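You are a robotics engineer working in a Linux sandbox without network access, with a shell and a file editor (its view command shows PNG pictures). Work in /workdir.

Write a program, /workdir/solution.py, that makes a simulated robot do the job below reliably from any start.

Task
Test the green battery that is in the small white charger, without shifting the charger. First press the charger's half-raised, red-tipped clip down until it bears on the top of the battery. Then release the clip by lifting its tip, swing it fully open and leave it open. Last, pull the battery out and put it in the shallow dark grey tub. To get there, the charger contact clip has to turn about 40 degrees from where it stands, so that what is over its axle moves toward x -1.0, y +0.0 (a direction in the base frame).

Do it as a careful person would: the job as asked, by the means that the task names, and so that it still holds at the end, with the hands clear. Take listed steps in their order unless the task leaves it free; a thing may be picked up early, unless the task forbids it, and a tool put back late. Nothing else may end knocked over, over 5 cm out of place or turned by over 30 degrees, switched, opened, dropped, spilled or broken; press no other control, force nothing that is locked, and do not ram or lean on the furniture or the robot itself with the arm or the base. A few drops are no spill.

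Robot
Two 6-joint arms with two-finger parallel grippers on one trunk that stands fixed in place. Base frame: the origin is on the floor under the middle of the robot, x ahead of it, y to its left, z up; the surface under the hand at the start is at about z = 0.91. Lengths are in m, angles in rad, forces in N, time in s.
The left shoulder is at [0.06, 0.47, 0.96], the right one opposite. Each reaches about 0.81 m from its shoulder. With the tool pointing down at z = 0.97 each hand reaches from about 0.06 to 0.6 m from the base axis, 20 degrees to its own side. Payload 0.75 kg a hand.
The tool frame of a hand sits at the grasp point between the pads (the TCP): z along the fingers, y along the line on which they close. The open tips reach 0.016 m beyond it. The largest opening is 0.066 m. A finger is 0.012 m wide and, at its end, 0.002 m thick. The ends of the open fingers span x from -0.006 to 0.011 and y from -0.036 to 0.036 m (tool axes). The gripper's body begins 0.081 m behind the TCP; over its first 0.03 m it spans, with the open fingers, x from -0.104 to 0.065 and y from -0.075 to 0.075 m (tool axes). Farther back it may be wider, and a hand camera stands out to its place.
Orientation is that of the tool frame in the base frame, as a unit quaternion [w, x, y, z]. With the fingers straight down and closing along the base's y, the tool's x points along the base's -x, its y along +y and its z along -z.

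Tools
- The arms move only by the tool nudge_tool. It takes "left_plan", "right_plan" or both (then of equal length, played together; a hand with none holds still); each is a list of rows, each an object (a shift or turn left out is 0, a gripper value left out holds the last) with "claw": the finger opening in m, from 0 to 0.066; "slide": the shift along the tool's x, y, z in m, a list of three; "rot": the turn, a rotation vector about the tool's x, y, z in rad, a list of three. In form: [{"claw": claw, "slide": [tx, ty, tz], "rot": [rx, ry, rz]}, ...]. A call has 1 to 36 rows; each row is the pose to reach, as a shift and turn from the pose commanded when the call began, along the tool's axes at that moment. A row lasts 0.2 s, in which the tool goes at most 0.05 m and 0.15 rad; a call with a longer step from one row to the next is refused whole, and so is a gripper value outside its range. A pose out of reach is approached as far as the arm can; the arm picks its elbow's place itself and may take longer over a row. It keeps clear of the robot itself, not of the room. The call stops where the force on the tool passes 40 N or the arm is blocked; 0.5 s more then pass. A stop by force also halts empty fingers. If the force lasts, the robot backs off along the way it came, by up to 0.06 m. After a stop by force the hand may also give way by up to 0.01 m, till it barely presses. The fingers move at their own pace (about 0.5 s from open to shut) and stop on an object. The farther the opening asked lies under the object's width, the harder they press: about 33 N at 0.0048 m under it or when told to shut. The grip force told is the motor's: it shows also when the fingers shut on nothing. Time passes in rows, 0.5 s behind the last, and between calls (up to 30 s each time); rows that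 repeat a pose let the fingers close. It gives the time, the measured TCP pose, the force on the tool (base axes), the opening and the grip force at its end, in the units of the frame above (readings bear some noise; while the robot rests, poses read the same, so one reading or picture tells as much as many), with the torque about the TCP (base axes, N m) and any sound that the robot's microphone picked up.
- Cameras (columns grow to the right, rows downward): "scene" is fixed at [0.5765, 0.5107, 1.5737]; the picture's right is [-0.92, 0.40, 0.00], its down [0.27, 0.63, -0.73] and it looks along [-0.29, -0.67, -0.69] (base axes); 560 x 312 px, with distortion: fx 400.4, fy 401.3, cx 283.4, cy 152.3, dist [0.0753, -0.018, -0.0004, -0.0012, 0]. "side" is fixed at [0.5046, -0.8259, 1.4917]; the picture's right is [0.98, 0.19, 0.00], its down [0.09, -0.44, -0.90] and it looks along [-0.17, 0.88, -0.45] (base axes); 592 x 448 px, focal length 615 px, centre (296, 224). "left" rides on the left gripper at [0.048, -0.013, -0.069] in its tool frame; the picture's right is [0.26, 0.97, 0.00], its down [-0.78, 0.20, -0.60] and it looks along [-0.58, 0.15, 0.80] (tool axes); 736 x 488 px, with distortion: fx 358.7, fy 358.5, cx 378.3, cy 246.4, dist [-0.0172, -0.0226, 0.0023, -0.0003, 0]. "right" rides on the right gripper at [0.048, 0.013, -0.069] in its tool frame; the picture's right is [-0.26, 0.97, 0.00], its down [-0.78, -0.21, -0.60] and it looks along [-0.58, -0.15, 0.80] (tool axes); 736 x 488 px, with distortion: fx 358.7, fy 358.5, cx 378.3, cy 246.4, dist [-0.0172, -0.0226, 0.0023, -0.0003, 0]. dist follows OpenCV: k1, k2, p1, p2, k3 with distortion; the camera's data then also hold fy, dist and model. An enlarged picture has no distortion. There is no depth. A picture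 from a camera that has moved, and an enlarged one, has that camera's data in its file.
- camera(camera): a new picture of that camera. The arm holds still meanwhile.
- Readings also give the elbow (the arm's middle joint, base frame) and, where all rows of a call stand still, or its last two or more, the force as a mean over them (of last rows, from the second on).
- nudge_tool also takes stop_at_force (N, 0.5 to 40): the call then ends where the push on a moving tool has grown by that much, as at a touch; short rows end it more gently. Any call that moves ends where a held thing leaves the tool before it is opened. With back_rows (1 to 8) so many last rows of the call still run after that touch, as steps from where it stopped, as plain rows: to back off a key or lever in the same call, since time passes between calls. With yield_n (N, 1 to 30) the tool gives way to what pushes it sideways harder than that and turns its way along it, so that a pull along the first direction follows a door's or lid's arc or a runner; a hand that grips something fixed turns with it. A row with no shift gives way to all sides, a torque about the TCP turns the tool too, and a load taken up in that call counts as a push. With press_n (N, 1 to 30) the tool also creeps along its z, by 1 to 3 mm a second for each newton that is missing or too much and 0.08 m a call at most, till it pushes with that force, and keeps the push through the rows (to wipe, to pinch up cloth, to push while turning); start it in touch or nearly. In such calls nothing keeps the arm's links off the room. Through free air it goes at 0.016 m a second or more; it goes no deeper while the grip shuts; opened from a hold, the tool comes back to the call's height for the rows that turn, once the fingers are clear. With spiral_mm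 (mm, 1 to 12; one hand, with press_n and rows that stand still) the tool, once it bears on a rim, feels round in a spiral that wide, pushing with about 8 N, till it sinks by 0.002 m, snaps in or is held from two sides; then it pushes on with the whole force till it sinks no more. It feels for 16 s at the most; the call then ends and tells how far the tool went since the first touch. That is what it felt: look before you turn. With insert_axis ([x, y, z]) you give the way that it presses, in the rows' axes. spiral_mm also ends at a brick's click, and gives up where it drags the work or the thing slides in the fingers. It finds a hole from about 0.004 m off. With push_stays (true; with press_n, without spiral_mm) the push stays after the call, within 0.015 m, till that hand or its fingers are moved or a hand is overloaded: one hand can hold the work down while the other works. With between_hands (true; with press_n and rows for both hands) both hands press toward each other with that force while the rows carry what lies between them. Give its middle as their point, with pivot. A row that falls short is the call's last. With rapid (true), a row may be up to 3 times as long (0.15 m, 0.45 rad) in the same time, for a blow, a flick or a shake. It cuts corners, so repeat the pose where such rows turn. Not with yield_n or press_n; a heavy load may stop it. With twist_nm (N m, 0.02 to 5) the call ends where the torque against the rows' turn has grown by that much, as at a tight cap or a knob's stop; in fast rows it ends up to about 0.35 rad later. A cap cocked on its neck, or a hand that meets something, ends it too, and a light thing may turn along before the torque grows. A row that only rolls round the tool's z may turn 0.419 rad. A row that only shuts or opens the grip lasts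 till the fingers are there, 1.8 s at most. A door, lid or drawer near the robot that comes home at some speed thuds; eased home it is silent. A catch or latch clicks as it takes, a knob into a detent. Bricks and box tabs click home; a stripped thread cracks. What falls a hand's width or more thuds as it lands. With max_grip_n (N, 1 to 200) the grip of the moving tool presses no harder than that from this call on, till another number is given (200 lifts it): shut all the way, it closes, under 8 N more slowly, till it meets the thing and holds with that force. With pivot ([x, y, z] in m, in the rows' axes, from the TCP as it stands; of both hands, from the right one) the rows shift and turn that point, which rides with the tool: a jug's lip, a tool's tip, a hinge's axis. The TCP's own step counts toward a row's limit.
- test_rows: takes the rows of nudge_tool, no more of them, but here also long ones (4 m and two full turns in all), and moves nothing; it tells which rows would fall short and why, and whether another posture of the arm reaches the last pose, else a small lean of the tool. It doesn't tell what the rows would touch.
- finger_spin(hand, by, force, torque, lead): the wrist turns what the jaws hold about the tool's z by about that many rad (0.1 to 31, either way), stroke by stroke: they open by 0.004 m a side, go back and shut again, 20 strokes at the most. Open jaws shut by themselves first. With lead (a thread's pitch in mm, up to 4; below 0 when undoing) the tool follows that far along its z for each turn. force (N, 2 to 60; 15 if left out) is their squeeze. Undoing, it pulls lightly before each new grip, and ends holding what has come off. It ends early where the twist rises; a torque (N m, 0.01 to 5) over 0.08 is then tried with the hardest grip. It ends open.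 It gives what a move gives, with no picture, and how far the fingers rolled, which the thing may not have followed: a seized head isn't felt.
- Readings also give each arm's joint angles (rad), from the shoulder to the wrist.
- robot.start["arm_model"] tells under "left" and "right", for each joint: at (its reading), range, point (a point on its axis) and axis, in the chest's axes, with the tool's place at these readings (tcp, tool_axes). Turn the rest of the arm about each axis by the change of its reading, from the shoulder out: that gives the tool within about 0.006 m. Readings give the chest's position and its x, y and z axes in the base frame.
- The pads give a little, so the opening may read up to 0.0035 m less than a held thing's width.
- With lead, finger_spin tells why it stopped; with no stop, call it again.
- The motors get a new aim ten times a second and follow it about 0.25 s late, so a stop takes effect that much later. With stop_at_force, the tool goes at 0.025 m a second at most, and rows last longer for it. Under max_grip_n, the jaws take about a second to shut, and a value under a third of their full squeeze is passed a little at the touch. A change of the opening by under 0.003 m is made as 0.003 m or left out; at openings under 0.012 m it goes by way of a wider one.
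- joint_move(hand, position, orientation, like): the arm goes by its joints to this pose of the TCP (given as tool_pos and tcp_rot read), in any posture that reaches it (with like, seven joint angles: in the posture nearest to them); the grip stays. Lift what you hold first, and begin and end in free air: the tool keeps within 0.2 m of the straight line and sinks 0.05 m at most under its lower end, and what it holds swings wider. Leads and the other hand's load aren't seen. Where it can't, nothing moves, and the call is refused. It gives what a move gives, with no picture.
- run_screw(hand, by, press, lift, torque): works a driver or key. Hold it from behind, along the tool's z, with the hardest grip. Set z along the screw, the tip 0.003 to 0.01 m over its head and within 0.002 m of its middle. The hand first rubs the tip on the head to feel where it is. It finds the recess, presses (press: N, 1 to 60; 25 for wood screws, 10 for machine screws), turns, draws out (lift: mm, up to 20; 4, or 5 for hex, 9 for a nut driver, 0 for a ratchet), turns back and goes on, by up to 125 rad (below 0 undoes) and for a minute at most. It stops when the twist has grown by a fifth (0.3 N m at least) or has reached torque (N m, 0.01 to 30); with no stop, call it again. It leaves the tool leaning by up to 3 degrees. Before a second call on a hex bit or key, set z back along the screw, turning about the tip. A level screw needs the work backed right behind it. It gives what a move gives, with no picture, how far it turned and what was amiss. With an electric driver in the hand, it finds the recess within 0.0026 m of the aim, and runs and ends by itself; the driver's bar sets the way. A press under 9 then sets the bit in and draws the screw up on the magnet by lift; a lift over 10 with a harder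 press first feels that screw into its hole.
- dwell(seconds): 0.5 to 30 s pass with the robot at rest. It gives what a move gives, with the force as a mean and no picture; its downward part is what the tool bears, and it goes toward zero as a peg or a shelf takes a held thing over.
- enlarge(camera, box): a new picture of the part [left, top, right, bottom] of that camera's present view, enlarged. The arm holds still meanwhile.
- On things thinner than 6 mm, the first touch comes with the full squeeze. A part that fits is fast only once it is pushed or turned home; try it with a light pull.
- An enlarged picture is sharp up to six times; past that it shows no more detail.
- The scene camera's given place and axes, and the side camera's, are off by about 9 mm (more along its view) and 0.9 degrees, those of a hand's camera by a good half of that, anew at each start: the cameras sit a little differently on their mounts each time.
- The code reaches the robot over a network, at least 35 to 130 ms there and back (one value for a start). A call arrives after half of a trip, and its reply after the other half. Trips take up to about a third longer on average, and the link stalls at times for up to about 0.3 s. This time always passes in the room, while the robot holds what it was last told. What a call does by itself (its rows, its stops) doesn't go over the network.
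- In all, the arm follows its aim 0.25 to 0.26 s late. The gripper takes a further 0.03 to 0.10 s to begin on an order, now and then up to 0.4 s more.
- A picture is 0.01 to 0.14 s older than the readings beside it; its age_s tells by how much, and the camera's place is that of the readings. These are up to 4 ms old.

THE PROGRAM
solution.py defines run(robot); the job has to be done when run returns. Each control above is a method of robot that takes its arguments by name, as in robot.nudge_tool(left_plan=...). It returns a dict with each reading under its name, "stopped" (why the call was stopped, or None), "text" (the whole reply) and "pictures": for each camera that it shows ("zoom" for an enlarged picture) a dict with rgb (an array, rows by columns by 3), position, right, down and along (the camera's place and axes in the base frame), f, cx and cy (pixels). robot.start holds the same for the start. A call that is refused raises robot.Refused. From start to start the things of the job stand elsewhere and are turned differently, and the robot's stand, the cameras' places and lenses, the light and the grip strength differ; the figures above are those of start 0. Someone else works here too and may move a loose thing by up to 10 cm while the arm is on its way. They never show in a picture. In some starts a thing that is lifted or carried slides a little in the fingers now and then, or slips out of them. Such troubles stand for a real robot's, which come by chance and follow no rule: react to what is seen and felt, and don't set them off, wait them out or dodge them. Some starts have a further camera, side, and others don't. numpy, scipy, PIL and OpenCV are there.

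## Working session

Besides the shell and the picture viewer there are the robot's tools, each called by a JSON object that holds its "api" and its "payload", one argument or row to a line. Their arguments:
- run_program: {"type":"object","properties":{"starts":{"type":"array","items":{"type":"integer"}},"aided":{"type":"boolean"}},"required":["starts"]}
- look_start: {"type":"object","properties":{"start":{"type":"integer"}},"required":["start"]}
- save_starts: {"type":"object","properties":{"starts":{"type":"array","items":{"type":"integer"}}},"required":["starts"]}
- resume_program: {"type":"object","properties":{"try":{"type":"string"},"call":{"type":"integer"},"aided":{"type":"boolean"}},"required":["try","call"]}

Start 0 reads:
time: 0.0
left_tool_pos: [0.2777, 0.2199, 1.1406]
left_tcp_rot: [-0.003, 0.0, 1.0, 0.003]
left_contact_force: [0.2, -0.2, 0.1]
left_moment: [-0.05, -0.02, 0.0]
left_gripper_width: 0.066
left_finger_force: 0.0
left_joint angles: [0.853, -0.052, 0.0, 1.361, 0.002, 1.843, 0.853]
left_elbow: [0.089, 0.437, 1.2631]
right_tool_pos: [0.3007, -0.4705, 1.1582]
right_tcp_rot: [-0.004, -0.001, 1.0, -0.001]
right_contact_force: [-0.2, -0.5, 0.8]
right_moment: [-0.01, -0.02, -0.02]
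right_gripper_width: 0.066
right_finger_force: 0.1
right_joint angles: [0.0, -0.335, 0.0, 1.583, -0.002, 1.901, -0.003]
right_elbow: [0.0171, -0.47, 1.263]
chest position: [0.0001, -0.0, 0.96]
chest axes: [[1.0, 0.0, 0.0], [0.0, 1.0, 0.0], [0.0, 0.0, 1.0]]
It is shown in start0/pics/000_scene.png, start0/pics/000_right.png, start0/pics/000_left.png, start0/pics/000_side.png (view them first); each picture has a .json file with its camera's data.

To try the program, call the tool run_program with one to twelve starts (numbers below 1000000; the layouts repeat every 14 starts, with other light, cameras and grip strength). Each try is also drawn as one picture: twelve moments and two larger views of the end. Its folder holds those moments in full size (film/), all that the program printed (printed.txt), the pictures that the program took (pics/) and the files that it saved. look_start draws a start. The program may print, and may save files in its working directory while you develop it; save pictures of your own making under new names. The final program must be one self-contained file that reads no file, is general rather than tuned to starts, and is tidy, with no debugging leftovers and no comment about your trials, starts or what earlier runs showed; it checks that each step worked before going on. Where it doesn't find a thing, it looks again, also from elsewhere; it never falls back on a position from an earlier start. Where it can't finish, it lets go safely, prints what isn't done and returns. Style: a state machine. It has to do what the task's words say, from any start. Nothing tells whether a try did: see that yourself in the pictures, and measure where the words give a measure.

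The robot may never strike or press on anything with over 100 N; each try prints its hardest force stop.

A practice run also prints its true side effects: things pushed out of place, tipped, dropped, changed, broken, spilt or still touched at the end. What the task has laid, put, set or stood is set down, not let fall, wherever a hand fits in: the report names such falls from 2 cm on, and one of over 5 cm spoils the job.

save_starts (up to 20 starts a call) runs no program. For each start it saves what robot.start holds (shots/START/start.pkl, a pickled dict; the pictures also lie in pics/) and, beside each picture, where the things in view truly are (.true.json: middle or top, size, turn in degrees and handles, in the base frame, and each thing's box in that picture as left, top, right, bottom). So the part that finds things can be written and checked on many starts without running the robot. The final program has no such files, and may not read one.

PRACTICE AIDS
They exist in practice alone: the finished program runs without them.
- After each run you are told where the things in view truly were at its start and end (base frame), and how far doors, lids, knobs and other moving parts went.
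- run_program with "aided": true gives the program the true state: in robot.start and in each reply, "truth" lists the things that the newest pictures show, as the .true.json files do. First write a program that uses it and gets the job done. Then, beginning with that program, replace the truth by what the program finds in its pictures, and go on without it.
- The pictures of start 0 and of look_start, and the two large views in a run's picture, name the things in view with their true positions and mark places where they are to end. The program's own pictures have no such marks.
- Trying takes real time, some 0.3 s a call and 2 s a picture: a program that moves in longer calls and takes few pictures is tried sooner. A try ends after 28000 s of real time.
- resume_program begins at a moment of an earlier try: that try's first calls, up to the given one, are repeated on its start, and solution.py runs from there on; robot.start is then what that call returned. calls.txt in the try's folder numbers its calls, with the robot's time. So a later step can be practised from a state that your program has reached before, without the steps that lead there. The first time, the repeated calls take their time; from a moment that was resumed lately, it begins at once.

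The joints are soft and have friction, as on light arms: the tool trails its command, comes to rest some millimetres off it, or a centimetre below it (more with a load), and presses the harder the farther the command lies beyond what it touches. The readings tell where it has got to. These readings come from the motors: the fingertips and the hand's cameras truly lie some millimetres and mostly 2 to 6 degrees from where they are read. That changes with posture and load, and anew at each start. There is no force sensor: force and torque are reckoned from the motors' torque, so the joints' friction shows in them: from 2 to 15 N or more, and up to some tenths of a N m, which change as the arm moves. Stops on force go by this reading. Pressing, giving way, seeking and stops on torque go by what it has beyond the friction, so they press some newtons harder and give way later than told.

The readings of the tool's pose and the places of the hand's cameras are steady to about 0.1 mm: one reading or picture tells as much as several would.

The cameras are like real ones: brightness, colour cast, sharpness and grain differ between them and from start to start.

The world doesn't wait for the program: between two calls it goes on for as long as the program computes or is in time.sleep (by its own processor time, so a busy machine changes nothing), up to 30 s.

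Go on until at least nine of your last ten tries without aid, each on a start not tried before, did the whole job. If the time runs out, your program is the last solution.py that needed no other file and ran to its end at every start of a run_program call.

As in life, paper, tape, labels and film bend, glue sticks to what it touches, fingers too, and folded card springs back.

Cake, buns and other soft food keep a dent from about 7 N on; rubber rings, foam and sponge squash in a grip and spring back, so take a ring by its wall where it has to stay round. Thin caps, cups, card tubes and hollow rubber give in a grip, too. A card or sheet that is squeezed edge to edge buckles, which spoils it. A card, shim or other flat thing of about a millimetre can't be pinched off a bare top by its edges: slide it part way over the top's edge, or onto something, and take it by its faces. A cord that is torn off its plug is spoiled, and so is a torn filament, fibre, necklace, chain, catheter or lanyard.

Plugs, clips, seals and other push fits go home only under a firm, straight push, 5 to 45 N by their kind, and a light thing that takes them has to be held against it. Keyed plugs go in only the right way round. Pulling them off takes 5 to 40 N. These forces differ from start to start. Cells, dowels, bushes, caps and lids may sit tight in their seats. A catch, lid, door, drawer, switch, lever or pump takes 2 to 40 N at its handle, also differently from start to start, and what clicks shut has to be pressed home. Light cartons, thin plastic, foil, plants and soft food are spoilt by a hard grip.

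```bash
cd /workdir; ls -laR . | head -50; for f in start0/pics/*.json; do echo $f; cat $f; echo; done; nproc; free -g; python3 -V; pip list 2>/dev/null
```

```text
.:
total 16
drwxr-xr-x  4 agent agent 4096 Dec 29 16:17 .
drwxr-xr-x 22 root  root  4096 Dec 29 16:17 ..
drwxr-xr-x  2 agent agent 4096 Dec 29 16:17 pics
drwxr-xr-x  3 agent agent 4096 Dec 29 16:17 start0

./pics:
total 8
drwxr-xr-x 2 agent agent 4096 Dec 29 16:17 .
drwxr-xr-x 4 agent agent 4096 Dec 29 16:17 ..

./start0:
total 12
drwxr-xr-x 3 agent agent 4096 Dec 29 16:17 .
drwxr-xr-x 4 agent agent 4096 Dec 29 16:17 ..
drwxr-xr-x 2 agent agent 4096 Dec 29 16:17 pics

./start0/pics:
total 1492
drwxr-xr-x 2 agent agent   4096 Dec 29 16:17 .
drwxr-xr-x 3 agent agent   4096 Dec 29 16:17 ..
-rw-r--r-- 1 agent agent    278 Jan  1  1970 000_left.json
-rw-r--r-- 1 agent agent 462854 Jan  1  1970 000_left.png
-rw-r--r-- 1 agent agent    280 Jan  1  1970 000_right.json
-rw-r--r-- 1 agent agent 401964 Jan  1  1970 000_right.png
-rw-r--r-- 1 agent agent    277 Jan  1  1970 000_scene.json
-rw-r--r-- 1 agent agent 237691 Jan  1  1970 000_scene.png
-rw-r--r-- 1 agent agent    196 Jan  1  1970 000_side.json
-rw-r--r-- 1 agent agent 387141 Jan  1  1970 000_side.png
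start0/pics/000_left.json
{"position": [0.2295, 0.2072, 1.2097], "right": [-0.2564, 0.9665, 0.0092], "down": [0.7793, 0.2011, 0.5934], "along": [0.5717, 0.1594, -0.8049], "f": 358.7, "cx": 378.3, "cy": 246.4, "fy": 358.5, "dist": [-0.0172, -0.0226, 0.0023, -0.0003, 0], "model": "radial", "age_s": 0.046}
start0/pics/000_right.json
{"position": [0.2532, -0.4576, 1.229], "right": [0.2537, 0.9672, -0.0031], "down": [0.7798, -0.2027, 0.5923], "along": [0.5723, -0.1528, -0.8057], "f": 358.7, "cx": 378.3, "cy": 246.4, "fy": 358.5, "dist": [-0.0172, -0.0226, 0.0023, -0.0003, 0], "model": "radial", "age_s": 0.043}
start0/pics/000_scene.json
{"position": [0.5765, 0.5107, 1.5737], "right": [-0.9179, 0.3969, 0.0], "down": [0.2733, 0.6321, -0.7251], "along": [-0.2878, -0.6655, -0.6886], "f": 400.4, "cx": 283.4, "cy": 152.3, "fy": 401.3, "dist": [0.0753, -0.018, -0.0004, -0.0012, 0], "model": "radial", "age_s": 0.037}
start0/pics/000_side.json
{"position": [0.5046, -0.8259, 1.4917], "right": [0.981, 0.1939, 0.0], "down": [0.0865, -0.4375, -0.8951], "along": [-0.1736, 0.8781, -0.446], "f": 615.4, "cx": 296.0, "cy": 224.0, "age_s": 0.021}
2
               total        used        free      shared  buff/cache   available
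Mem:               3           0           3           0           0           3
Swap:              0           0           0
Python 3.13.15
```

View /workdir/start0/pics/000_scene.png

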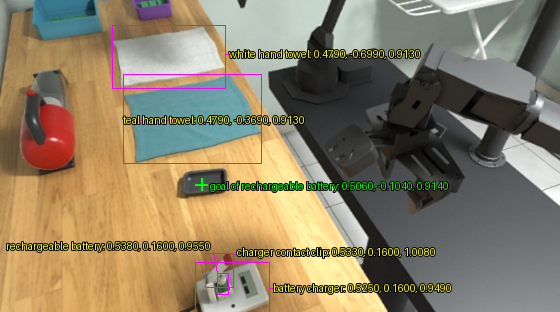

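View /workdir/start0/pics/000_right.png

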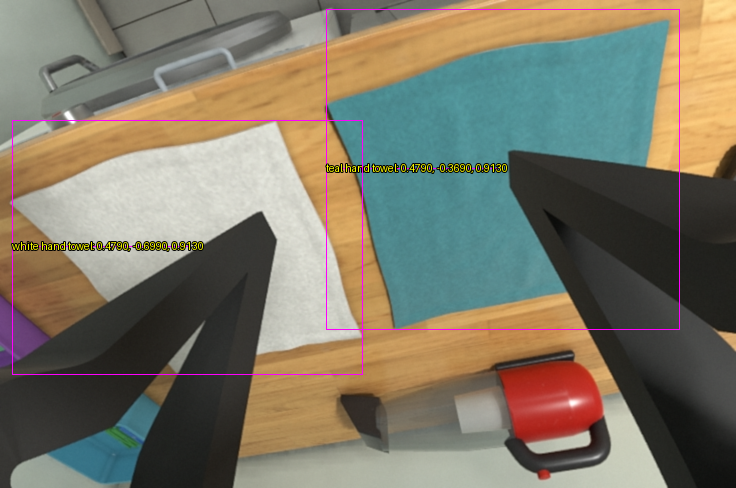

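View /workdir/start0/pics/000_left.png

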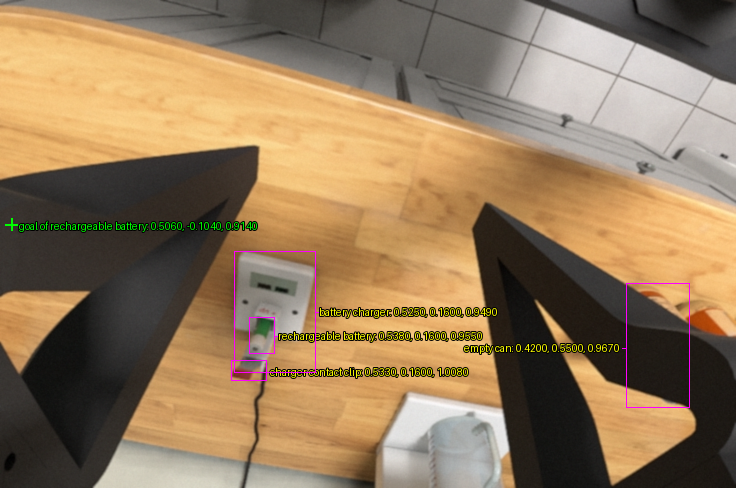

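View /workdir/start0/pics/000_side.png

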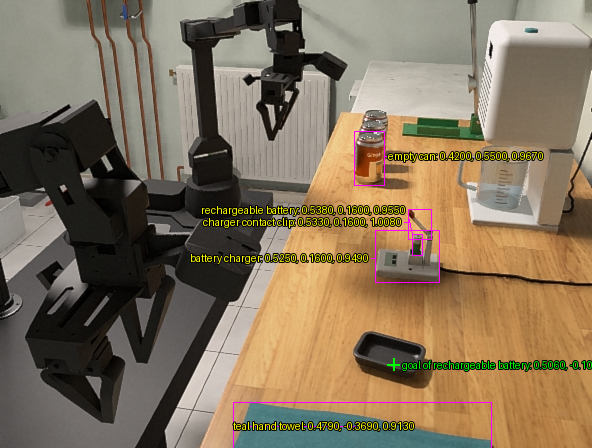

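{"api": "save_starts", "payload": {
  "starts": [0,1,2,3,4,5,6,7,8,9,10,11,12,13]
}}

```text
shots/0: start.pkl, pics/000_scene.true.json, pics/000_right.true.json, pics/000_left.true.json, pics/000_side.true.json
shots/1: start.pkl, pics/000_scene.true.json, pics/000_right.true.json, pics/000_left.true.json, pics/000_side.true.json
shots/2: start.pkl, pics/000_scene.true.json, pics/000_right.true.json, pics/000_left.true.json, pics/000_side.true.json
shots/3: start.pkl, pics/000_scene.true.json, pics/000_right.true.json, pics/000_left.true.json, pics/000_side.true.json
shots/4: start.pkl, pics/000_scene.true.json, pics/000_right.true.json, pics/000_left.true.json, pics/000_side.true.json
shots/5: start.pkl, pics/000_scene.true.json, pics/000_right.true.json, pics/000_left.true.json, pics/000_side.true.json
shots/6: start.pkl, pics/000_scene.true.json, pics/000_right.true.json, pics/000_left.true.json, pics/000_side.true.json
shots/7: start.pkl, pics/000_scene.true.json, pics/000_right.true.json, pics/000_left.true.json, pics/000_side.true.json
shots/8: start.pkl, pics/000_scene.true.json, pics/000_right.true.json, pics/000_left.true.json, pics/000_side.true.json
shots/9: start.pkl, pics/000_scene.true.json, pics/000_right.true.json, pics/000_left.true.json, pics/000_side.true.json
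shots/10: start.pkl, pics/000_scene.true.json, pics/000_right.true.json, pics/000_left.true.json, pics/000_side.true.json
shots/11: start.pkl, pics/000_scene.true.json, pics/000_right.true.json, pics/000_left.true.json, pics/000_side.true.json
shots/12: start.pkl, pics/000_scene.true.json, pics/000_right.true.json, pics/000_left.true.json, pics/000_side.true.json
shots/13: start.pkl, pics/000_scene.true.json, pics/000_right.true.json, pics/000_left.true.json, pics/000_side.true.json
```

```bash
cd /workdir; python3 -c "
import numpy, scipy, cv2, PIL
print(numpy.__version__, scipy.__version__, cv2.__version__, PIL.__version__)
"; ls -R shots | head -40; python3 -c "import matplotlib; print(matplotlib.__version__)"; python3 -c "import sklearn"; python3 -c "import torch"; python3 -c "import numba"; which gcc g++ cc
```

```text
2.3.5 1.16.1 4.12.0 12.3.0
shots:
0
1
10
11
12
13
2
3
4
5
6
7
8
9

shots/0:
pics
start.pkl

shots/0/pics:
000_left.json
000_left.png
000_left.true.json
000_right.json
000_right.png
000_right.true.json
000_scene.json
000_scene.png
000_scene.true.json
000_side.json
000_side.png
000_side.true.json

shots/1:
pics
start.pkl

shots/1/pics:
000_left.jsonTraceback (most recent call last):
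  File "<string>", line 1, in <module>
    import matplotlib; print(matplotlib.__version__)
    ^^^^^^^^^^^^^^^^^
ModuleNotFoundError: No module named 'matplotlib'
Traceback (most recent call last):
  File "<string>", line 1, in <module>
    import sklearn
ModuleNotFoundError: No module named 'sklearn'
Traceback (most recent call last):
  File "<string>", line 1, in <module>
    import torch
ModuleNotFoundError: No module named 'torch'
Traceback (most recent call last):
  File "<string>", line 1, in <module>
    import numba
ModuleNotFoundError: No module named 'numba'
which: no gcc in (/usr/local/sbin:/usr/local/bin:/usr/sbin:/usr/bin:/sbin:/bin)
which: no g++ in (/usr/local/sbin:/usr/local/bin:/usr/sbin:/usr/bin:/sbin:/bin)
which: no cc in (/usr/local/sbin:/usr/local/bin:/usr/sbin:/usr/bin:/sbin:/bin)
```

```bash
cd /workdir; cat shots/0/pics/000_scene.true.json; echo; python3 -c "
import pickle, numpy as np
s=pickle.load(open('shots/0/start.pkl','rb'))
for k,v in s.items():
    if k=='pictures':
        for c,p in v.items(): print(c,{a:(b if a!='rgb' else b.shape) for a,b in p.items()})
    else: print(k,':',v)
"
```

```text
{"time_s": 0.0, "things": [{"name": "charger contact clip", "centre": [0.533, 0.16, 1.008], "handles": [[0.523, 0.16, 1.021]], "moves": "turns", "axis": [0.0, 1.0, 0.0], "pivot": [0.558, 0.16, 0.982], "now": 45.0, "shut_open": [-4.0, 100.0], "box": [205, 253, 233, 287]}, {"name": "rechargeable battery", "centre": [0.538, 0.16, 0.955], "size": [0.014, 0.014, 0.05], "yaw": 90.0, "tilt": 0, "foot_top_z": [0.93, 0.98], "box": [217, 273, 228, 294]}, {"name": "battery tub", "top": [0.506, -0.104, 0.914], "size": [0.074, 0.044], "yaw": -14.0}, {"name": "teal hand towel", "centre": [0.479, -0.369, 0.913], "corners": [[0.333, -0.227, 0.913], [0.33, -0.509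, 0.915], [0.634, -0.517, 0.913], [0.636, -0.235, 0.914]], "top_z": 0.915, "own_corners": [[0.634, -0.517, 0.913], [0.636, -0.235, 0.914], [0.333, -0.227, 0.913], [0.33, -0.509, 0.915]], "lies_open": 1.0, "box": [123, 74, 261, 163]}, {"name": "battery charger", "centre": [0.525, 0.16, 0.949], "size": [0.08, 0.11, 0.078], "yaw": -90.0, "tilt": 0, "foot_top_z": [0.91, 0.987], "box": [195, 262, 269, 314]}, {"name": "white hand towel", "centre": [0.479, -0.699, 0.913], "corners": [[0.333, -0.557, 0.913], [0.33, -0.839, 0.915], [0.634, -0.847, 0.913], [0.636, -0.565, 0.913]], "top_z": 0.916, "own_corners": [[0.634, -0.847, 0.913], [0.636, -0.565, 0.913], [0.333, -0.557, 0.913], [0.33, -0.839, 0.915]], "lies_open": 1.0, "box": [112, 25, 225, 88]}, {"name": "empty can", "centre": [0.42, 0.55, 0.967], "size": [0.066, 0.066, 0.115], "yaw": 56.0, "tilt": 0, "foot_top_z": [0.91, 1.025]}]}
stopped : None
text : time: 0.0
left_tool_pos: [0.2777, 0.2199, 1.1406]
left_tcp_rot: [-0.003, 0.0, 1.0, 0.003]
left_contact_force: [0.2, -0.2, 0.1]
left_moment: [-0.05, -0.02, 0.0]
left_gripper_width: 0.066
left_finger_force: 0.0
left_joint angles: [0.853, -0.052, 0.0, 1.361, 0.002, 1.843, 0.853]
left_elbow: [0.089, 0.437, 1.2631]
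right_tool_pos: [0.3007, -0.4705, 1.1582]
right_tcp_rot: [-0.004, -0.001, 1.0, -0.001]
right_contact_force: [-0.2, -0.5, 0.8]
right_moment: [-0.01, -0.02, -0.02]
right_gripper_width: 0.066
right_finger_force: 0.1
right_joint angles: [0.0, -0.335, 0.0, 1.583, -0.002, 1.901, -0.003]
right_elbow: [0.0171, -0.47, 1.263]
chest position: [0.0001, -0.0, 0.96]
chest axes: [[1.0, 0.0, 0.0], [0.0, 1.0, 0.0], [0.0, 0.0, 1.0]]
time : 0.0
left_tool_pos : [0.2777, 0.2199, 1.1406]
left_tcp_rot : [-0.003, 0.0, 1.0, 0.003]
left_contact_force : [0.2, -0.2, 0.1]
left_moment : [-0.05, -0.02, 0.0]
left_gripper_width : 0.066
left_finger_force : 0.0
left_joint angles : [0.853, -0.052, 0.0, 1.361, 0.002, 1.843, 0.853]
left_elbow : [0.089, 0.437, 1.2631]
right_tool_pos : [0.3007, -0.4705, 1.1582]
right_tcp_rot : [-0.004, -0.001, 1.0, -0.001]
right_contact_force : [-0.2, -0.5, 0.8]
right_moment : [-0.01, -0.02, -0.02]
right_gripper_width : 0.066
right_finger_force : 0.1
right_joint angles : [0.0, -0.335, 0.0, 1.583, -0.002, 1.901, -0.003]
right_elbow : [0.0171, -0.47, 1.263]
chest position : [0.0001, -0.0, 0.96]
chest axes : [[1.0, 0.0, 0.0], [0.0, 1.0, 0.0], [0.0, 0.0, 1.0]]
scene {'position': array([0.5765, 0.5107, 1.5737]), 'right': array([-0.9179,  0.3969,  0.    ]), 'down': array([ 0.2733,  0.6321, -0.7251]), 'along': array([-0.2878, -0.6655, -0.6886]), 'f': 400.4, 'cx': 283.4, 'cy': 152.3, 'fy': 401.3, 'dist': array([ 0.0753, -0.018 , -0.0004, -0.0012,  0.    ]), 'model': 'radial', 'age_s': 0.037, 'rgb': (312, 560, 3)}
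right {'position': array([ 0.2532, -0.4576,  1.229 ]), 'right': array([ 0.2537,  0.9672, -0.0031]), 'down': array([ 0.7798, -0.2027,  0.5923]), 'along': array([ 0.5723, -0.1528, -0.8057]), 'f': 358.7, 'cx': 378.3, 'cy': 246.4, 'fy': 358.5, 'dist': array([-0.0172, -0.0226,  0.0023, -0.0003,  0.    ]), 'model': 'radial', 'age_s': 0.043, 'rgb': (488, 736, 3)}
left {'position': array([0.2295, 0.2072, 1.2097]), 'right': array([-0.2564,  0.9665,  0.0092]), 'down': array([0.7793, 0.2011, 0.5934]), 'along': array([ 0.5717,  0.1594, -0.8049]), 'f': 358.7, 'cx': 378.3, 'cy': 246.4, 'fy': 358.5, 'dist': array([-0.0172, -0.0226,  0.0023, -0.0003,  0.    ]), 'model': 'radial', 'age_s': 0.046, 'rgb': (488, 736, 3)}
side {'position': array([ 0.5046, -0.8259,  1.4917]), 'right': array([0.981 , 0.1939, 0.    ]), 'down': array([ 0.0865, -0.4375, -0.8951]), 'along': array([-0.1736,  0.8781, -0.446 ]), 'f': 615.4, 'cx': 296.0, 'cy': 224.0, 'age_s': 0.021, 'rgb': (448, 592, 3)}
arm_model : {'left': {'at': [0.85434, -0.05166, 0.0, 1.36083, 0.00087, 1.84289, 0.85277], 'range': [[-3.05433, 3.05433], [-1.81514, 1.22173], [0.0, 0.0], [0.03491, 3.10669], [-3.05433, 3.05433], [-1.8326, 2.19911], [-3.05433, 3.05433]], 'point': [[0.06, 0.47, -0.048], [0.06, 0.47, 0.0], [0.06, 0.47, 0.0], [0.0889, 0.4368, 0.3027], [0.2158, 0.2911, 0.3544], [0.2792, 0.2183, 0.3803], [0.2784, 0.2191, 0.2755]], 'axis': [[0.0, 0.0, -1.0], [0.7541, 0.6568, 0.0], [0.0, 0.0, 0.0], [0.7541, 0.6568, 0.0], [-0.6344, 0.7284, -0.2586], [0.7542, 0.6566, -0.0009], [0.0076, -0.0074, 0.9999]], 'slides': [False, False, False, False, False, False, False], 'tcp': [0.2778, 0.2198, 0.1805], 'tool_axes': [[-1.0, 0.0009, 0.0068], [0.0009, 1.0, 0.0074], [-0.0068, 0.0074, -1.0]]}, 'right': {'at': [-0.00052, -0.33545, 0.0, 1.58354, -0.00227, 1.90101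, -0.00297], 'range': [[-3.05433, 3.05433], [-1.81514, 1.22173], [0.0, 0.0], [0.03491, 3.10669], [-3.05433, 3.05433], [-1.8326, 2.19911], [-3.05433, 3.05433]], 'point': [[0.06, -0.47, -0.0481], [0.06, -0.47, 0.0], [0.06, -0.47, 0.0], [0.0175, -0.47, 0.3029], [0.2071, -0.4701, 0.3663], [0.302, -0.4701, 0.398], [0.3012, -0.4703, 0.2933]], 'axis': [[0.0, 0.0, 1.0], [0.0005, 1.0, 0.0], [0.0, 0.0, 0.0], [0.0005, 1.0, 0.0], [0.9484, -0.0005, 0.3171], [0.0012, 1.0, -0.0021], [-0.0075, -0.0021, -1.0]], 'slides': [False, False, False, False, False, False, False], 'tcp': [0.3006, -0.4705, 0.1983], 'tool_axes': [[-1.0, -0.001, 0.0067], [-0.001, 1.0, -0.0021], [-0.0067, -0.0021, -1.0]]}}
```

```bash
cd /workdir; python3 -c "
import pickle, json, glob, numpy as np
for i in range(14):
    s=pickle.load(open(f'shots/{i}/start.pkl','rb'))
    print('==',i, s['left_tool_pos'], s['right_tool_pos'], s['chest position'])
    for c,p in s['pictures'].items():
        if c in('scene','side'): print('  ',c,p['rgb'].shape,p['position'],p['along'],p['f'])
    seen={}
    for f in glob.glob(f'shots/{i}/pics/*.true.json'):
        t=json.load(open(f))
        t=t if isinstance(t,list) else t.get('things',t)
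        for o in t:
            seen.setdefault(o['name'],[o,[]])[1].append(f.split('_')[-1].split('.')[0])
    for n,(o,c) in seen.items():
        print('     ',{k:v for k,v in o.items() if k not in('box',)},c)
" | cut -c1-330
```

```text
== 0 [0.2777, 0.2199, 1.1406] [0.3007, -0.4705, 1.1582] [0.0001, -0.0, 0.96]
   scene (312, 560, 3) [0.5765 0.5107 1.5737] [-0.2878 -0.6655 -0.6886] 400.4
   side (448, 592, 3) [ 0.5046 -0.8259  1.4917] [-0.1736  0.8781 -0.446 ] 615.4
      {'name': 'charger contact clip', 'centre': [0.533, 0.16, 1.008], 'handles': [[0.523, 0.16, 1.021]], 'moves': 'turns', 'axis': [0.0, 1.0, 0.0], 'pivot': [0.558, 0.16, 0.982], 'now': 45.0, 'shut_open': [-4.0, 100.0]} ['side', 'scene', 'right', 'left']
      {'name': 'rechargeable battery', 'centre': [0.538, 0.16, 0.955], 'size': [0.014, 0.014, 0.05], 'yaw': 90.0, 'tilt': 0, 'foot_top_z': [0.93, 0.98]} ['side', 'scene', 'right', 'left']
      {'name': 'battery tub', 'top': [0.506, -0.104, 0.914], 'size': [0.074, 0.044], 'yaw': -14.0} ['side', 'scene', 'right', 'left']
      {'name': 'teal hand towel', 'centre': [0.479, -0.369, 0.913], 'corners': [[0.333, -0.227, 0.913], [0.33, -0.509, 0.915], [0.634, -0.517, 0.913], [0.636, -0.235, 0.914]], 'top_z': 0.915, 'own_corners': [[0.634, -0.517, 0.913], [0.636, -0.235, 0.914], [0.333, -0.227, 0.913], [0.33, -0.509, 0.915]], 'lies_open': 1.0} ['side',
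      {'name': 'battery charger', 'centre': [0.525, 0.16, 0.949], 'size': [0.08, 0.11, 0.078], 'yaw': -90.0, 'tilt': 0, 'foot_top_z': [0.91, 0.987]} ['side', 'scene', 'right', 'left']
      {'name': 'white hand towel', 'centre': [0.479, -0.699, 0.913], 'corners': [[0.333, -0.557, 0.913], [0.33, -0.839, 0.915], [0.634, -0.847, 0.913], [0.636, -0.565, 0.913]], 'top_z': 0.916, 'own_corners': [[0.634, -0.847, 0.913], [0.636, -0.565, 0.913], [0.333, -0.557, 0.913], [0.33, -0.839, 0.915]], 'lies_open': 1.0} ['side'
      {'name': 'empty can', 'centre': [0.42, 0.55, 0.967], 'size': [0.066, 0.066, 0.115], 'yaw': 56.0, 'tilt': 0, 'foot_top_z': [0.91, 1.025]} ['side', 'scene', 'right', 'left']
== 1 [0.298, 0.1925, 1.1399] [0.3005, -0.4697, 1.1579] [-0.0001, -0.0, 0.96]
   scene (312, 560, 3) [ 0.5494 -0.899   2.0255] [-0.1141  0.6495 -0.7517] 420.8
   side (448, 592, 3) [ 0.0855 -0.6049  1.7571] [ 0.2836  0.5951 -0.7519] 460.2
      {'name': 'charger contact clip', 'centre': [0.583, 0.16, 1.008], 'handles': [[0.573, 0.16, 1.021]], 'moves': 'turns', 'axis': [0.0, 1.0, 0.0], 'pivot': [0.608, 0.16, 0.982], 'now': 45.0, 'shut_open': [-4.0, 100.0]} ['side', 'scene', 'right', 'left']
      {'name': 'rechargeable battery', 'centre': [0.588, 0.16, 0.955], 'size': [0.014, 0.014, 0.05], 'yaw': 90.0, 'tilt': 0, 'foot_top_z': [0.93, 0.98]} ['side', 'scene', 'right', 'left']
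      {'name': 'battery tub', 'top': [0.4, 0.014, 0.914], 'size': [0.074, 0.044], 'yaw': 71.0} ['side', 'side', 'scene', 'scene', 'right', 'right', 'left', 'left']
      {'name': 'teal hand towel', 'centre': [0.529, -0.369, 0.913], 'corners': [[0.383, -0.227, 0.913], [0.38, -0.509, 0.915], [0.684, -0.517, 0.913], [0.686, -0.235, 0.914]], 'top_z': 0.915, 'own_corners': [[0.684, -0.517, 0.913], [0.686, -0.235, 0.914], [0.383, -0.227, 0.913], [0.38, -0.509, 0.915]], 'lies_open': 1.0} ['side',
      {'name': 'battery charger', 'centre': [0.575, 0.16, 0.949], 'size': [0.08, 0.11, 0.078], 'yaw': -90.0, 'tilt': 0, 'foot_top_z': [0.91, 0.987]} ['side', 'scene', 'right', 'left']
      {'name': 'white hand towel', 'centre': [0.529, -0.699, 0.913], 'corners': [[0.383, -0.557, 0.913], [0.38, -0.839, 0.915], [0.684, -0.847, 0.913], [0.686, -0.565, 0.913]], 'top_z': 0.916, 'own_corners': [[0.684, -0.847, 0.913], [0.686, -0.565, 0.913], [0.383, -0.557, 0.913], [0.38, -0.839, 0.915]], 'lies_open': 1.0} ['side'
      {'name': 'empty can', 'centre': [0.47, 0.55, 0.967], 'size': [0.066, 0.066, 0.115], 'yaw': 56.0, 'tilt': 0, 'foot_top_z': [0.91, 1.025]} ['side', 'scene', 'right', 'left']
== 2 [0.3025, 0.1845, 1.1404] [0.3002, -0.4703, 1.1582] [0.0001, -0.0001, 0.9601]
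   scene (312, 560, 3) [ 0.5862 -0.742   1.5908] [-0.2764  0.7569 -0.5922] 420.8
   side (448, 592, 3) [0.1335 0.4594 1.5903] [ 0.3477 -0.698  -0.6261] 615.4
      {'name': 'charger contact clip', 'centre': [0.533, 0.11, 1.008], 'handles': [[0.523, 0.11, 1.021]], 'moves': 'turns', 'axis': [0.0, 1.0, 0.0], 'pivot': [0.558, 0.11, 0.982], 'now': 45.0, 'shut_open': [-4.0, 100.0]} ['side', 'scene', 'right', 'left']
      {'name': 'rechargeable battery', 'centre': [0.538, 0.11, 0.955], 'size': [0.014, 0.014, 0.05], 'yaw': 90.0, 'tilt': 0, 'foot_top_z': [0.93, 0.98]} ['side', 'scene', 'right', 'left']
      {'name': 'battery tub', 'top': [0.408, -0.194, 0.914], 'size': [0.074, 0.044], 'yaw': 18.0} ['side', 'side', 'scene', 'scene', 'right', 'right', 'left', 'left']
      {'name': 'teal hand towel', 'centre': [0.479, -0.419, 0.913], 'corners': [[0.333, -0.277, 0.913], [0.33, -0.559, 0.915], [0.634, -0.567, 0.913], [0.636, -0.285, 0.914]], 'top_z': 0.915, 'own_corners': [[0.634, -0.567, 0.913], [0.636, -0.285, 0.914], [0.333, -0.277, 0.913], [0.33, -0.559, 0.915]], 'lies_open': 1.0} ['side',
      {'name': 'battery charger', 'centre': [0.525, 0.11, 0.949], 'size': [0.08, 0.11, 0.078], 'yaw': -90.0, 'tilt': 0, 'foot_top_z': [0.91, 0.987]} ['side', 'scene', 'right', 'left']
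      {'name': 'empty can', 'centre': [0.42, 0.5, 0.967], 'size': [0.066, 0.066, 0.115], 'yaw': 56.0, 'tilt': 0, 'foot_top_z': [0.91, 1.025]} ['side', 'scene', 'right', 'left']
      {'name': 'white hand towel', 'centre': [0.479, -0.749, 0.913], 'corners': [[0.333, -0.607, 0.913], [0.33, -0.889, 0.915], [0.634, -0.897, 0.913], [0.636, -0.615, 0.913]], 'top_z': 0.916, 'own_corners': [[0.634, -0.897, 0.913], [0.636, -0.615, 0.913], [0.333, -0.607, 0.913], [0.33, -0.889, 0.915]], 'lies_open': 1.0} ['side'
== 3 [0.3056, 0.1799, 1.1406] [0.2824, -0.0682, 1.1385] [-0.0001, -0.0001, 0.96]
   scene (312, 560, 3) [0.5648 0.5138 1.5579] [-0.2365 -0.7331 -0.6377] 409.4
   side (448, 592, 3) [0.0826 0.5828 1.9497] [ 0.2874 -0.5953 -0.7504] 615.4
      {'name': 'charger contact clip', 'centre': [0.533, 0.11, 1.008], 'handles': [[0.523, 0.11, 1.021]], 'moves': 'turns', 'axis': [0.0, 1.0, 0.0], 'pivot': [0.558, 0.11, 0.982], 'now': 45.0, 'shut_open': [-4.0, 100.0]} ['side', 'scene', 'right', 'left']
      {'name': 'rechargeable battery', 'centre': [0.538, 0.11, 0.955], 'size': [0.014, 0.014, 0.05], 'yaw': 90.0, 'tilt': 0, 'foot_top_z': [0.93, 0.98]} ['side', 'scene', 'right', 'left']
      {'name': 'battery tub', 'top': [0.43, -0.189, 0.914], 'size': [0.074, 0.044], 'yaw': -108.0} ['side', 'side', 'scene', 'scene', 'right', 'right', 'left', 'left']
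      {'name': 'battery charger', 'centre': [0.525, 0.11, 0.949], 'size': [0.08, 0.11, 0.078], 'yaw': -90.0, 'tilt': 0, 'foot_top_z': [0.91, 0.987]} ['side', 'scene', 'right', 'left']
      {'name': 'empty can', 'centre': [0.42, 0.5, 0.967], 'size': [0.066, 0.066, 0.115], 'yaw': 56.0, 'tilt': 0, 'foot_top_z': [0.91, 1.025]} ['side', 'scene', 'right', 'left']
== 4 [0.2594, 0.1301, 1.14] [0.2701, -0.1061, 1.1393] [0.0001, 0.0001, 0.9599]
   scene (312, 560, 3) [ 0.666  -0.6402  1.4531] [-0.3506  0.7609 -0.546 ] 355.5
   side (448, 592, 3) [ 0.0636 -0.9407  1.6144] [ 0.3615  0.8045 -0.4713] 615.4
      {'name': 'charger contact clip', 'centre': [0.533, 0.06, 1.008], 'handles': [[0.523, 0.06, 1.021]], 'moves': 'turns', 'axis': [0.0, 1.0, 0.0], 'pivot': [0.558, 0.06, 0.982], 'now': 45.0, 'shut_open': [-4.0, 100.0]} ['side', 'scene', 'right', 'left']
      {'name': 'rechargeable battery', 'centre': [0.538, 0.06, 0.955], 'size': [0.014, 0.014, 0.05], 'yaw': 90.0, 'tilt': 0, 'foot_top_z': [0.93, 0.98]} ['side', 'scene', 'right', 'left']
      {'name': 'battery tub', 'top': [0.513, -0.193, 0.914], 'size': [0.074, 0.044], 'yaw': -113.0} ['side', 'side', 'scene', 'scene', 'right', 'right', 'left', 'left']
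      {'name': 'battery charger', 'centre': [0.525, 0.06, 0.949], 'size': [0.08, 0.11, 0.078], 'yaw': -90.0, 'tilt': 0, 'foot_top_z': [0.91, 0.987]} ['side', 'scene', 'right', 'left']
      {'name': 'empty can', 'centre': [0.42, 0.45, 0.967], 'size': [0.066, 0.066, 0.115], 'yaw': 56.0, 'tilt': 0, 'foot_top_z': [0.91, 1.025]} ['side', 'scene', 'right', 'left']
== 5 [0.2976, 0.1931, 1.1402] [0.2822, -0.0694, 1.1389] [-0.0001, -0.0001, 0.9599]
   scene (312, 560, 3) [ 0.238  -0.3667  1.6874] [ 0.1593  0.5812 -0.798 ] 420.8
   side (448, 592, 3) [0.6205 0.36   1.6873] [-0.3725 -0.4691 -0.8007] 568.8
      {'name': 'charger contact clip', 'centre': [0.533, 0.11, 1.008], 'handles': [[0.523, 0.11, 1.021]], 'moves': 'turns', 'axis': [0.0, 1.0, 0.0], 'pivot': [0.558, 0.11, 0.982], 'now': 45.0, 'shut_open': [-4.0, 100.0]} ['side', 'scene', 'right', 'left']
      {'name': 'rechargeable battery', 'centre': [0.538, 0.11, 0.955], 'size': [0.014, 0.014, 0.05], 'yaw': 90.0, 'tilt': 0, 'foot_top_z': [0.93, 0.98]} ['side', 'scene', 'right', 'left']
      {'name': 'battery tub', 'top': [0.402, -0.09, 0.914], 'size': [0.074, 0.044], 'yaw': 5.0} ['side', 'side', 'scene', 'scene', 'right', 'right', 'left', 'left']
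      {'name': 'battery charger', 'centre': [0.525, 0.11, 0.949], 'size': [0.08, 0.11, 0.078], 'yaw': -90.0, 'tilt': 0, 'foot_top_z': [0.91, 0.987]} ['side', 'scene', 'right', 'left']
      {'name': 'empty can', 'centre': [0.42, 0.5, 0.967], 'size': [0.066, 0.066, 0.115], 'yaw': 56.0, 'tilt': 0, 'foot_top_z': [0.91, 1.025]} ['side', 'side', 'scene', 'scene', 'right', 'right', 'left', 'left']
== 6 [0.2935, 0.1982, 1.14] [0.3007, -0.4698, 1.1583] [-0.0001, -0.0001, 0.9599]
   scene (312, 560, 3) [ 0.6696 -0.6311  1.7197] [-0.3319  0.6135 -0.7165] 420.8
   side (448, 592, 3) [0.1795 0.5671 1.9843] [ 0.2598 -0.5721 -0.7779] 615.4
      {'name': 'charger contact clip', 'centre': [0.583, 0.16, 1.008], 'handles': [[0.573, 0.16, 1.021]], 'moves': 'turns', 'axis': [0.0, 1.0, 0.0], 'pivot': [0.608, 0.16, 0.982], 'now': 45.0, 'shut_open': [-4.0, 100.0]} ['side', 'scene', 'right', 'left']
      {'name': 'rechargeable battery', 'centre': [0.588, 0.16, 0.955], 'size': [0.014, 0.014, 0.05], 'yaw': 90.0, 'tilt': 0, 'foot_top_z': [0.93, 0.98]} ['side', 'scene', 'right', 'left']
      {'name': 'battery tub', 'top': [0.611, -0.047, 0.914], 'size': [0.074, 0.044], 'yaw': 115.0} ['side', 'scene', 'right', 'left']
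      {'name': 'teal hand towel', 'centre': [0.529, -0.369, 0.913], 'corners': [[0.383, -0.227, 0.913], [0.38, -0.509, 0.915], [0.684, -0.517, 0.913], [0.686, -0.235, 0.914]], 'top_z': 0.915, 'own_corners': [[0.684, -0.517, 0.913], [0.686, -0.235, 0.914], [0.383, -0.227, 0.913], [0.38, -0.509, 0.915]], 'lies_open': 1.0} ['side',
      {'name': 'battery charger', 'centre': [0.575, 0.16, 0.949], 'size': [0.08, 0.11, 0.078], 'yaw': -90.0, 'tilt': 0, 'foot_top_z': [0.91, 0.987]} ['side', 'scene', 'right', 'left']
      {'name': 'white hand towel', 'centre': [0.529, -0.699, 0.913], 'corners': [[0.383, -0.557, 0.913], [0.38, -0.839, 0.915], [0.684, -0.847, 0.913], [0.686, -0.565, 0.913]], 'top_z': 0.916, 'own_corners': [[0.684, -0.847, 0.913], [0.686, -0.565, 0.913], [0.383, -0.557, 0.913], [0.38, -0.839, 0.915]], 'lies_open': 1.0} ['side'
      {'name': 'empty can', 'centre': [0.47, 0.55, 0.967], 'size': [0.066, 0.066, 0.115], 'yaw': 56.0, 'tilt': 0, 'foot_top_z': [0.91, 1.025]} ['side', 'scene', 'right', 'left']
== 7 [0.2806, 0.0755, 1.1394] [0.2763, -0.2219, 1.177] [0.0001, -0.0, 0.9599]
   scene (312, 560, 3) [ 0.55   -0.6126  1.5655] [-0.2599  0.6713 -0.6941] 420.8
   side (448, 592, 3) [0.7016 0.2571 1.6158] [-0.4854 -0.5106 -0.7097] 615.4
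      {'name': 'charger contact clip', 'centre': [0.533, -0.09, 1.008], 'handles': [[0.523, -0.09, 1.021]], 'moves': 'turns', 'axis': [0.0, 1.0, 0.0], 'pivot': [0.558, -0.09, 0.982], 'now': 45.0, 'shut_open': [-4.0, 100.0]} ['side', 'scene', 'right', 'left']
      {'name': 'rechargeable battery', 'centre': [0.538, -0.09, 0.955], 'size': [0.014, 0.014, 0.05], 'yaw': 90.0, 'tilt': 0, 'foot_top_z': [0.93, 0.98]} ['side', 'scene', 'right', 'left']
      {'name': 'battery tub', 'top': [0.365, -0.224, 0.914], 'size': [0.074, 0.044], 'yaw': 118.0} ['side', 'side', 'scene', 'scene', 'right', 'right', 'left', 'left']
      {'name': 'empty can', 'centre': [0.42, 0.3, 0.967], 'size': [0.066, 0.066, 0.115], 'yaw': 56.0, 'tilt': 0, 'foot_top_z': [0.91, 1.025]} ['side', 'side', 'scene', 'scene', 'right', 'right', 'left', 'left']
      {'name': 'battery charger', 'centre': [0.525, -0.09, 0.949], 'size': [0.08, 0.11, 0.078], 'yaw': -90.0, 'tilt': 0, 'foot_top_z': [0.91, 0.987]} ['side', 'scene', 'right', 'left']
== 8 [0.2831, 0.2133, 1.1408] [0.2845, -0.0597, 1.1383] [-0.0001, 0.0001, 0.96]
   scene (312, 560, 3) [ 0.6206 -0.3956  1.5437] [-0.3336  0.6314 -0.7001] 420.8
   side (448, 592, 3) [0.5558 0.5742 1.5481] [-0.2211 -0.7437 -0.6309] 615.4
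      {'name': 'charger contact clip', 'centre': [0.533, 0.11, 1.008], 'handles': [[0.523, 0.11, 1.021]], 'moves': 'turns', 'axis': [0.0, 1.0, 0.0], 'pivot': [0.558, 0.11, 0.982], 'now': 45.0, 'shut_open': [-4.0, 100.0]} ['side', 'scene', 'right', 'left']
      {'name': 'rechargeable battery', 'centre': [0.538, 0.11, 0.955], 'size': [0.014, 0.014, 0.05], 'yaw': 90.0, 'tilt': 0, 'foot_top_z': [0.93, 0.98]} ['side', 'scene', 'right', 'left']
      {'name': 'battery tub', 'top': [0.462, -0.019, 0.914], 'size': [0.074, 0.044], 'yaw': -20.0} ['side', 'side', 'scene', 'scene', 'right', 'right', 'left', 'left']
      {'name': 'battery charger', 'centre': [0.525, 0.11, 0.949], 'size': [0.08, 0.11, 0.078], 'yaw': -90.0, 'tilt': 0, 'foot_top_z': [0.91, 0.987]} ['side', 'scene', 'right', 'left']
      {'name': 'empty can', 'centre': [0.42, 0.5, 0.967], 'size': [0.066, 0.066, 0.115], 'yaw': 56.0, 'tilt': 0, 'foot_top_z': [0.91, 1.025]} ['side', 'side', 'scene', 'scene', 'right', 'right', 'left', 'left']
== 9 [0.2889, 0.2057, 1.1409] [0.2806, -0.0745, 1.1389] [-0.0002, -0.0001, 0.9599]
   scene (312, 560, 3) [0.5541 0.5425 1.5877] [-0.222  -0.7218 -0.6555] 420.8
   side (448, 592, 3) [ 0.6904 -0.477   1.5868] [-0.373   0.5848 -0.7203] 538.5
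      {'name': 'charger contact clip', 'centre': [0.533, 0.11, 1.008], 'handles': [[0.523, 0.11, 1.021]], 'moves': 'turns', 'axis': [0.0, 1.0, 0.0], 'pivot': [0.558, 0.11, 0.982], 'now': 45.0, 'shut_open': [-4.0, 100.0]} ['side', 'scene', 'right', 'left']
      {'name': 'rechargeable battery', 'centre': [0.538, 0.11, 0.955], 'size': [0.014, 0.014, 0.05], 'yaw': 90.0, 'tilt': 0, 'foot_top_z': [0.93, 0.98]} ['side', 'scene', 'right', 'left']
      {'name': 'battery tub', 'top': [0.512, -0.154, 0.914], 'size': [0.074, 0.044], 'yaw': -105.0} ['side', 'side', 'scene', 'scene', 'right', 'right', 'left', 'left']
      {'name': 'battery charger', 'centre': [0.525, 0.11, 0.949], 'size': [0.08, 0.11, 0.078], 'yaw': -90.0, 'tilt': 0, 'foot_top_z': [0.91, 0.987]} ['side', 'scene', 'right', 'left']
      {'name': 'empty can', 'centre': [0.42, 0.5, 0.967], 'size': [0.066, 0.066, 0.115], 'yaw': 56.0, 'tilt': 0, 'foot_top_z': [0.91, 1.025]} ['side', 'side', 'scene', 'scene', 'right', 'right', 'left', 'left']
      {'name': 'teal hand towel', 'centre': [0.479, -0.419, 0.913], 'corners': [[0.333, -0.277, 0.913], [0.33, -0.559, 0.915], [0.634, -0.567, 0.913], [0.636, -0.285, 0.914]], 'top_z': 0.915, 'own_corners': [[0.634, -0.567, 0.913], [0.636, -0.285, 0.914], [0.333, -0.277, 0.913], [0.33, -0.559, 0.915]], 'lies_open': 1.0} ['side',
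== 10 [0.3018, 0.2897, 1.1409] [0.3006, -0.4699, 1.1579] [-0.0, -0.0, 0.96]
   scene (312, 560, 3) [ 0.4601 -0.5982  1.7365] [-0.1311  0.73   -0.6707] 420.8
   side (448, 592, 3) [-0.2645  0.2816  1.5232] [ 0.7541 -0.3984 -0.5221] 548.5
      {'name': 'charger contact clip', 'centre': [0.533, 0.16, 1.008], 'handles': [[0.523, 0.16, 1.021]], 'moves': 'turns', 'axis': [0.0, 1.0, 0.0], 'pivot': [0.558, 0.16, 0.982], 'now': 45.0, 'shut_open': [-4.0, 100.0]} ['side', 'scene', 'right', 'left']
      {'name': 'rechargeable battery', 'centre': [0.538, 0.16, 0.955], 'size': [0.014, 0.014, 0.05], 'yaw': 90.0, 'tilt': 0, 'foot_top_z': [0.93, 0.98]} ['side', 'scene', 'right', 'left']
      {'name': 'battery tub', 'top': [0.356, 0.077, 0.914], 'size': [0.074, 0.044], 'yaw': 129.0} ['side', 'side', 'scene', 'scene', 'right', 'right', 'left', 'left']
      {'name': 'teal hand towel', 'centre': [0.479, -0.369, 0.913], 'corners': [[0.333, -0.227, 0.913], [0.33, -0.509, 0.915], [0.634, -0.517, 0.913], [0.636, -0.235, 0.914]], 'top_z': 0.915, 'own_corners': [[0.634, -0.517, 0.913], [0.636, -0.235, 0.914], [0.333, -0.227, 0.913], [0.33, -0.509, 0.915]], 'lies_open': 1.0} ['side',
      {'name': 'empty can', 'centre': [0.42, 0.55, 0.967], 'size': [0.066, 0.066, 0.115], 'yaw': 56.0, 'tilt': 0, 'foot_top_z': [0.91, 1.025]} ['side', 'side', 'scene', 'scene', 'right', 'right', 'left', 'left']
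      {'name': 'battery charger', 'centre': [0.525, 0.16, 0.949], 'size': [0.08, 0.11, 0.078], 'yaw': -90.0, 'tilt': 0, 'foot_top_z': [0.91, 0.987]} ['side', 'scene', 'right', 'left']
      {'name': 'white hand towel', 'centre': [0.479, -0.699, 0.913], 'corners': [[0.333, -0.557, 0.913], [0.33, -0.839, 0.915], [0.634, -0.847, 0.913], [0.636, -0.565, 0.913]], 'top_z': 0.916, 'own_corners': [[0.634, -0.847, 0.913], [0.636, -0.565, 0.913], [0.333, -0.557, 0.913], [0.33, -0.839, 0.915]], 'lies_open': 1.0} ['side'
== 11 [0.2816, 0.2143, 1.1621] [0.3007, -0.4702, 1.1576] [0.0001, 0.0002, 0.9601]
   scene (312, 560, 3) [0.2924 0.6762 1.9367] [ 0.1379 -0.6734 -0.7263] 420.8
   side (448, 592, 3) [ 0.0949 -0.5841  1.685 ] [ 0.3395  0.5896 -0.7329] 462.1
      {'name': 'charger contact clip', 'centre': [0.533, 0.11, 1.008], 'handles': [[0.523, 0.11, 1.021]], 'moves': 'turns', 'axis': [0.0, 1.0, 0.0], 'pivot': [0.558, 0.11, 0.982], 'now': 45.0, 'shut_open': [-4.0, 100.0]} ['side', 'scene', 'right', 'left']
      {'name': 'rechargeable battery', 'centre': [0.538, 0.11, 0.955], 'size': [0.014, 0.014, 0.05], 'yaw': 90.0, 'tilt': 0, 'foot_top_z': [0.93, 0.98]} ['side', 'scene', 'right', 'left']
      {'name': 'battery tub', 'top': [0.543, -0.03, 0.914], 'size': [0.074, 0.044], 'yaw': -25.0} ['side', 'side', 'scene', 'scene', 'right', 'right', 'left', 'left']
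      {'name': 'teal hand towel', 'centre': [0.479, -0.419, 0.913], 'corners': [[0.333, -0.277, 0.913], [0.33, -0.559, 0.915], [0.634, -0.567, 0.913], [0.636, -0.285, 0.914]], 'top_z': 0.915, 'own_corners': [[0.634, -0.567, 0.913], [0.636, -0.285, 0.914], [0.333, -0.277, 0.913], [0.33, -0.559, 0.915]], 'lies_open': 1.0} ['side',
      {'name': 'battery charger', 'centre': [0.525, 0.11, 0.949], 'size': [0.08, 0.11, 0.078], 'yaw': -90.0, 'tilt': 0, 'foot_top_z': [0.91, 0.987]} ['side', 'scene', 'right', 'left']
      {'name': 'empty can', 'centre': [0.42, 0.5, 0.967], 'size': [0.066, 0.066, 0.115], 'yaw': 56.0, 'tilt': 0, 'foot_top_z': [0.91, 1.025]} ['side', 'side', 'scene', 'scene', 'right', 'right', 'left', 'left']
      {'name': 'white hand towel', 'centre': [0.479, -0.749, 0.913], 'corners': [[0.333, -0.607, 0.913], [0.33, -0.889, 0.915], [0.634, -0.897, 0.913], [0.636, -0.615, 0.913]], 'top_z': 0.916, 'own_corners': [[0.634, -0.897, 0.913], [0.636, -0.615, 0.913], [0.333, -0.607, 0.913], [0.33, -0.889, 0.915]], 'lies_open': 1.0} ['side'
== 12 [0.2625, 0.124, 1.1396] [0.2721, -0.1015, 1.1393] [0.0, -0.0001, 0.9599]
   scene (312, 560, 3) [ 0.6529 -0.8539  1.648 ] [-0.2136  0.8207 -0.53  ] 420.8
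   side (448, 592, 3) [-0.0454  0.4702  1.4683] [ 0.5594 -0.6834 -0.469 ] 615.4
      {'name': 'charger contact clip', 'centre': [0.533, 0.06, 1.008], 'handles': [[0.523, 0.06, 1.021]], 'moves': 'turns', 'axis': [0.0, 1.0, 0.0], 'pivot': [0.558, 0.06, 0.982], 'now': 45.0, 'shut_open': [-4.0, 100.0]} ['side', 'scene', 'right', 'left']
      {'name': 'rechargeable battery', 'centre': [0.538, 0.06, 0.955], 'size': [0.014, 0.014, 0.05], 'yaw': 90.0, 'tilt': 0, 'foot_top_z': [0.93, 0.98]} ['side', 'scene', 'right', 'left']
      {'name': 'battery tub', 'top': [0.407, -0.036, 0.914], 'size': [0.074, 0.044], 'yaw': 94.0} ['side', 'side', 'scene', 'scene', 'right', 'right', 'left', 'left']
      {'name': 'battery charger', 'centre': [0.525, 0.06, 0.949], 'size': [0.08, 0.11, 0.078], 'yaw': -90.0, 'tilt': 0, 'foot_top_z': [0.91, 0.987]} ['side', 'scene', 'right', 'left']
      {'name': 'empty can', 'centre': [0.42, 0.45, 0.967], 'size': [0.066, 0.066, 0.115], 'yaw': 56.0, 'tilt': 0, 'foot_top_z': [0.91, 1.025]} ['side', 'scene', 'right', 'left']
== 13 [0.2933, 0.1992, 1.1721] [0.3004, -0.4702, 1.1584] [-0.0002, -0.0001, 0.96]
   scene (312, 560, 3) [ 0.5827 -0.788   1.5834] [-0.2383  0.8039 -0.545 ] 420.8
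   side (448, 592, 3) [0.3327 0.3307 1.7738] [ 0.2033 -0.5135 -0.8337] 614.5
      {'name': 'charger contact clip', 'centre': [0.583, 0.16, 1.008], 'handles': [[0.573, 0.16, 1.021]], 'moves': 'turns', 'axis': [0.0, 1.0, 0.0], 'pivot': [0.608, 0.16, 0.982], 'now': 45.0, 'shut_open': [-4.0, 100.0]} ['side', 'scene', 'right', 'left']
      {'name': 'rechargeable battery', 'centre': [0.588, 0.16, 0.955], 'size': [0.014, 0.014, 0.05], 'yaw': 90.0, 'tilt': 0, 'foot_top_z': [0.93, 0.98]} ['side', 'scene', 'right', 'left']
      {'name': 'battery tub', 'top': [0.506, 0.048, 0.914], 'size': [0.074, 0.044], 'yaw': -20.0} ['side', 'side', 'scene', 'scene', 'right', 'right', 'left', 'left']
      {'name': 'teal hand towel', 'centre': [0.529, -0.369, 0.913], 'corners': [[0.383, -0.227, 0.913], [0.38, -0.509, 0.915], [0.684, -0.517, 0.913], [0.686, -0.235, 0.914]], 'top_z': 0.915, 'own_corners': [[0.684, -0.517, 0.913], [0.686, -0.235, 0.914], [0.383, -0.227, 0.913], [0.38, -0.509, 0.915]], 'lies_open': 1.0} ['side',
      {'name': 'battery charger', 'centre': [0.575, 0.16, 0.949], 'size': [0.08, 0.11, 0.078], 'yaw': -90.0, 'tilt': 0, 'foot_top_z': [0.91, 0.987]} ['side', 'scene', 'right', 'left']
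      {'name': 'white hand towel', 'centre': [0.529, -0.699, 0.913], 'corners': [[0.383, -0.557, 0.913], [0.38, -0.839, 0.915], [0.684, -0.847, 0.913], [0.686, -0.565, 0.913]], 'top_z': 0.916, 'own_corners': [[0.684, -0.847, 0.913], [0.686, -0.565, 0.913], [0.383, -0.557, 0.913], [0.38, -0.839, 0.915]], 'lies_open': 1.0} ['side'
      {'name': 'empty can', 'centre': [0.47, 0.55, 0.967], 'size': [0.066, 0.066, 0.115], 'yaw': 56.0, 'tilt': 0, 'foot_top_z': [0.91, 1.025]} ['side', 'scene', 'right', 'left']
```

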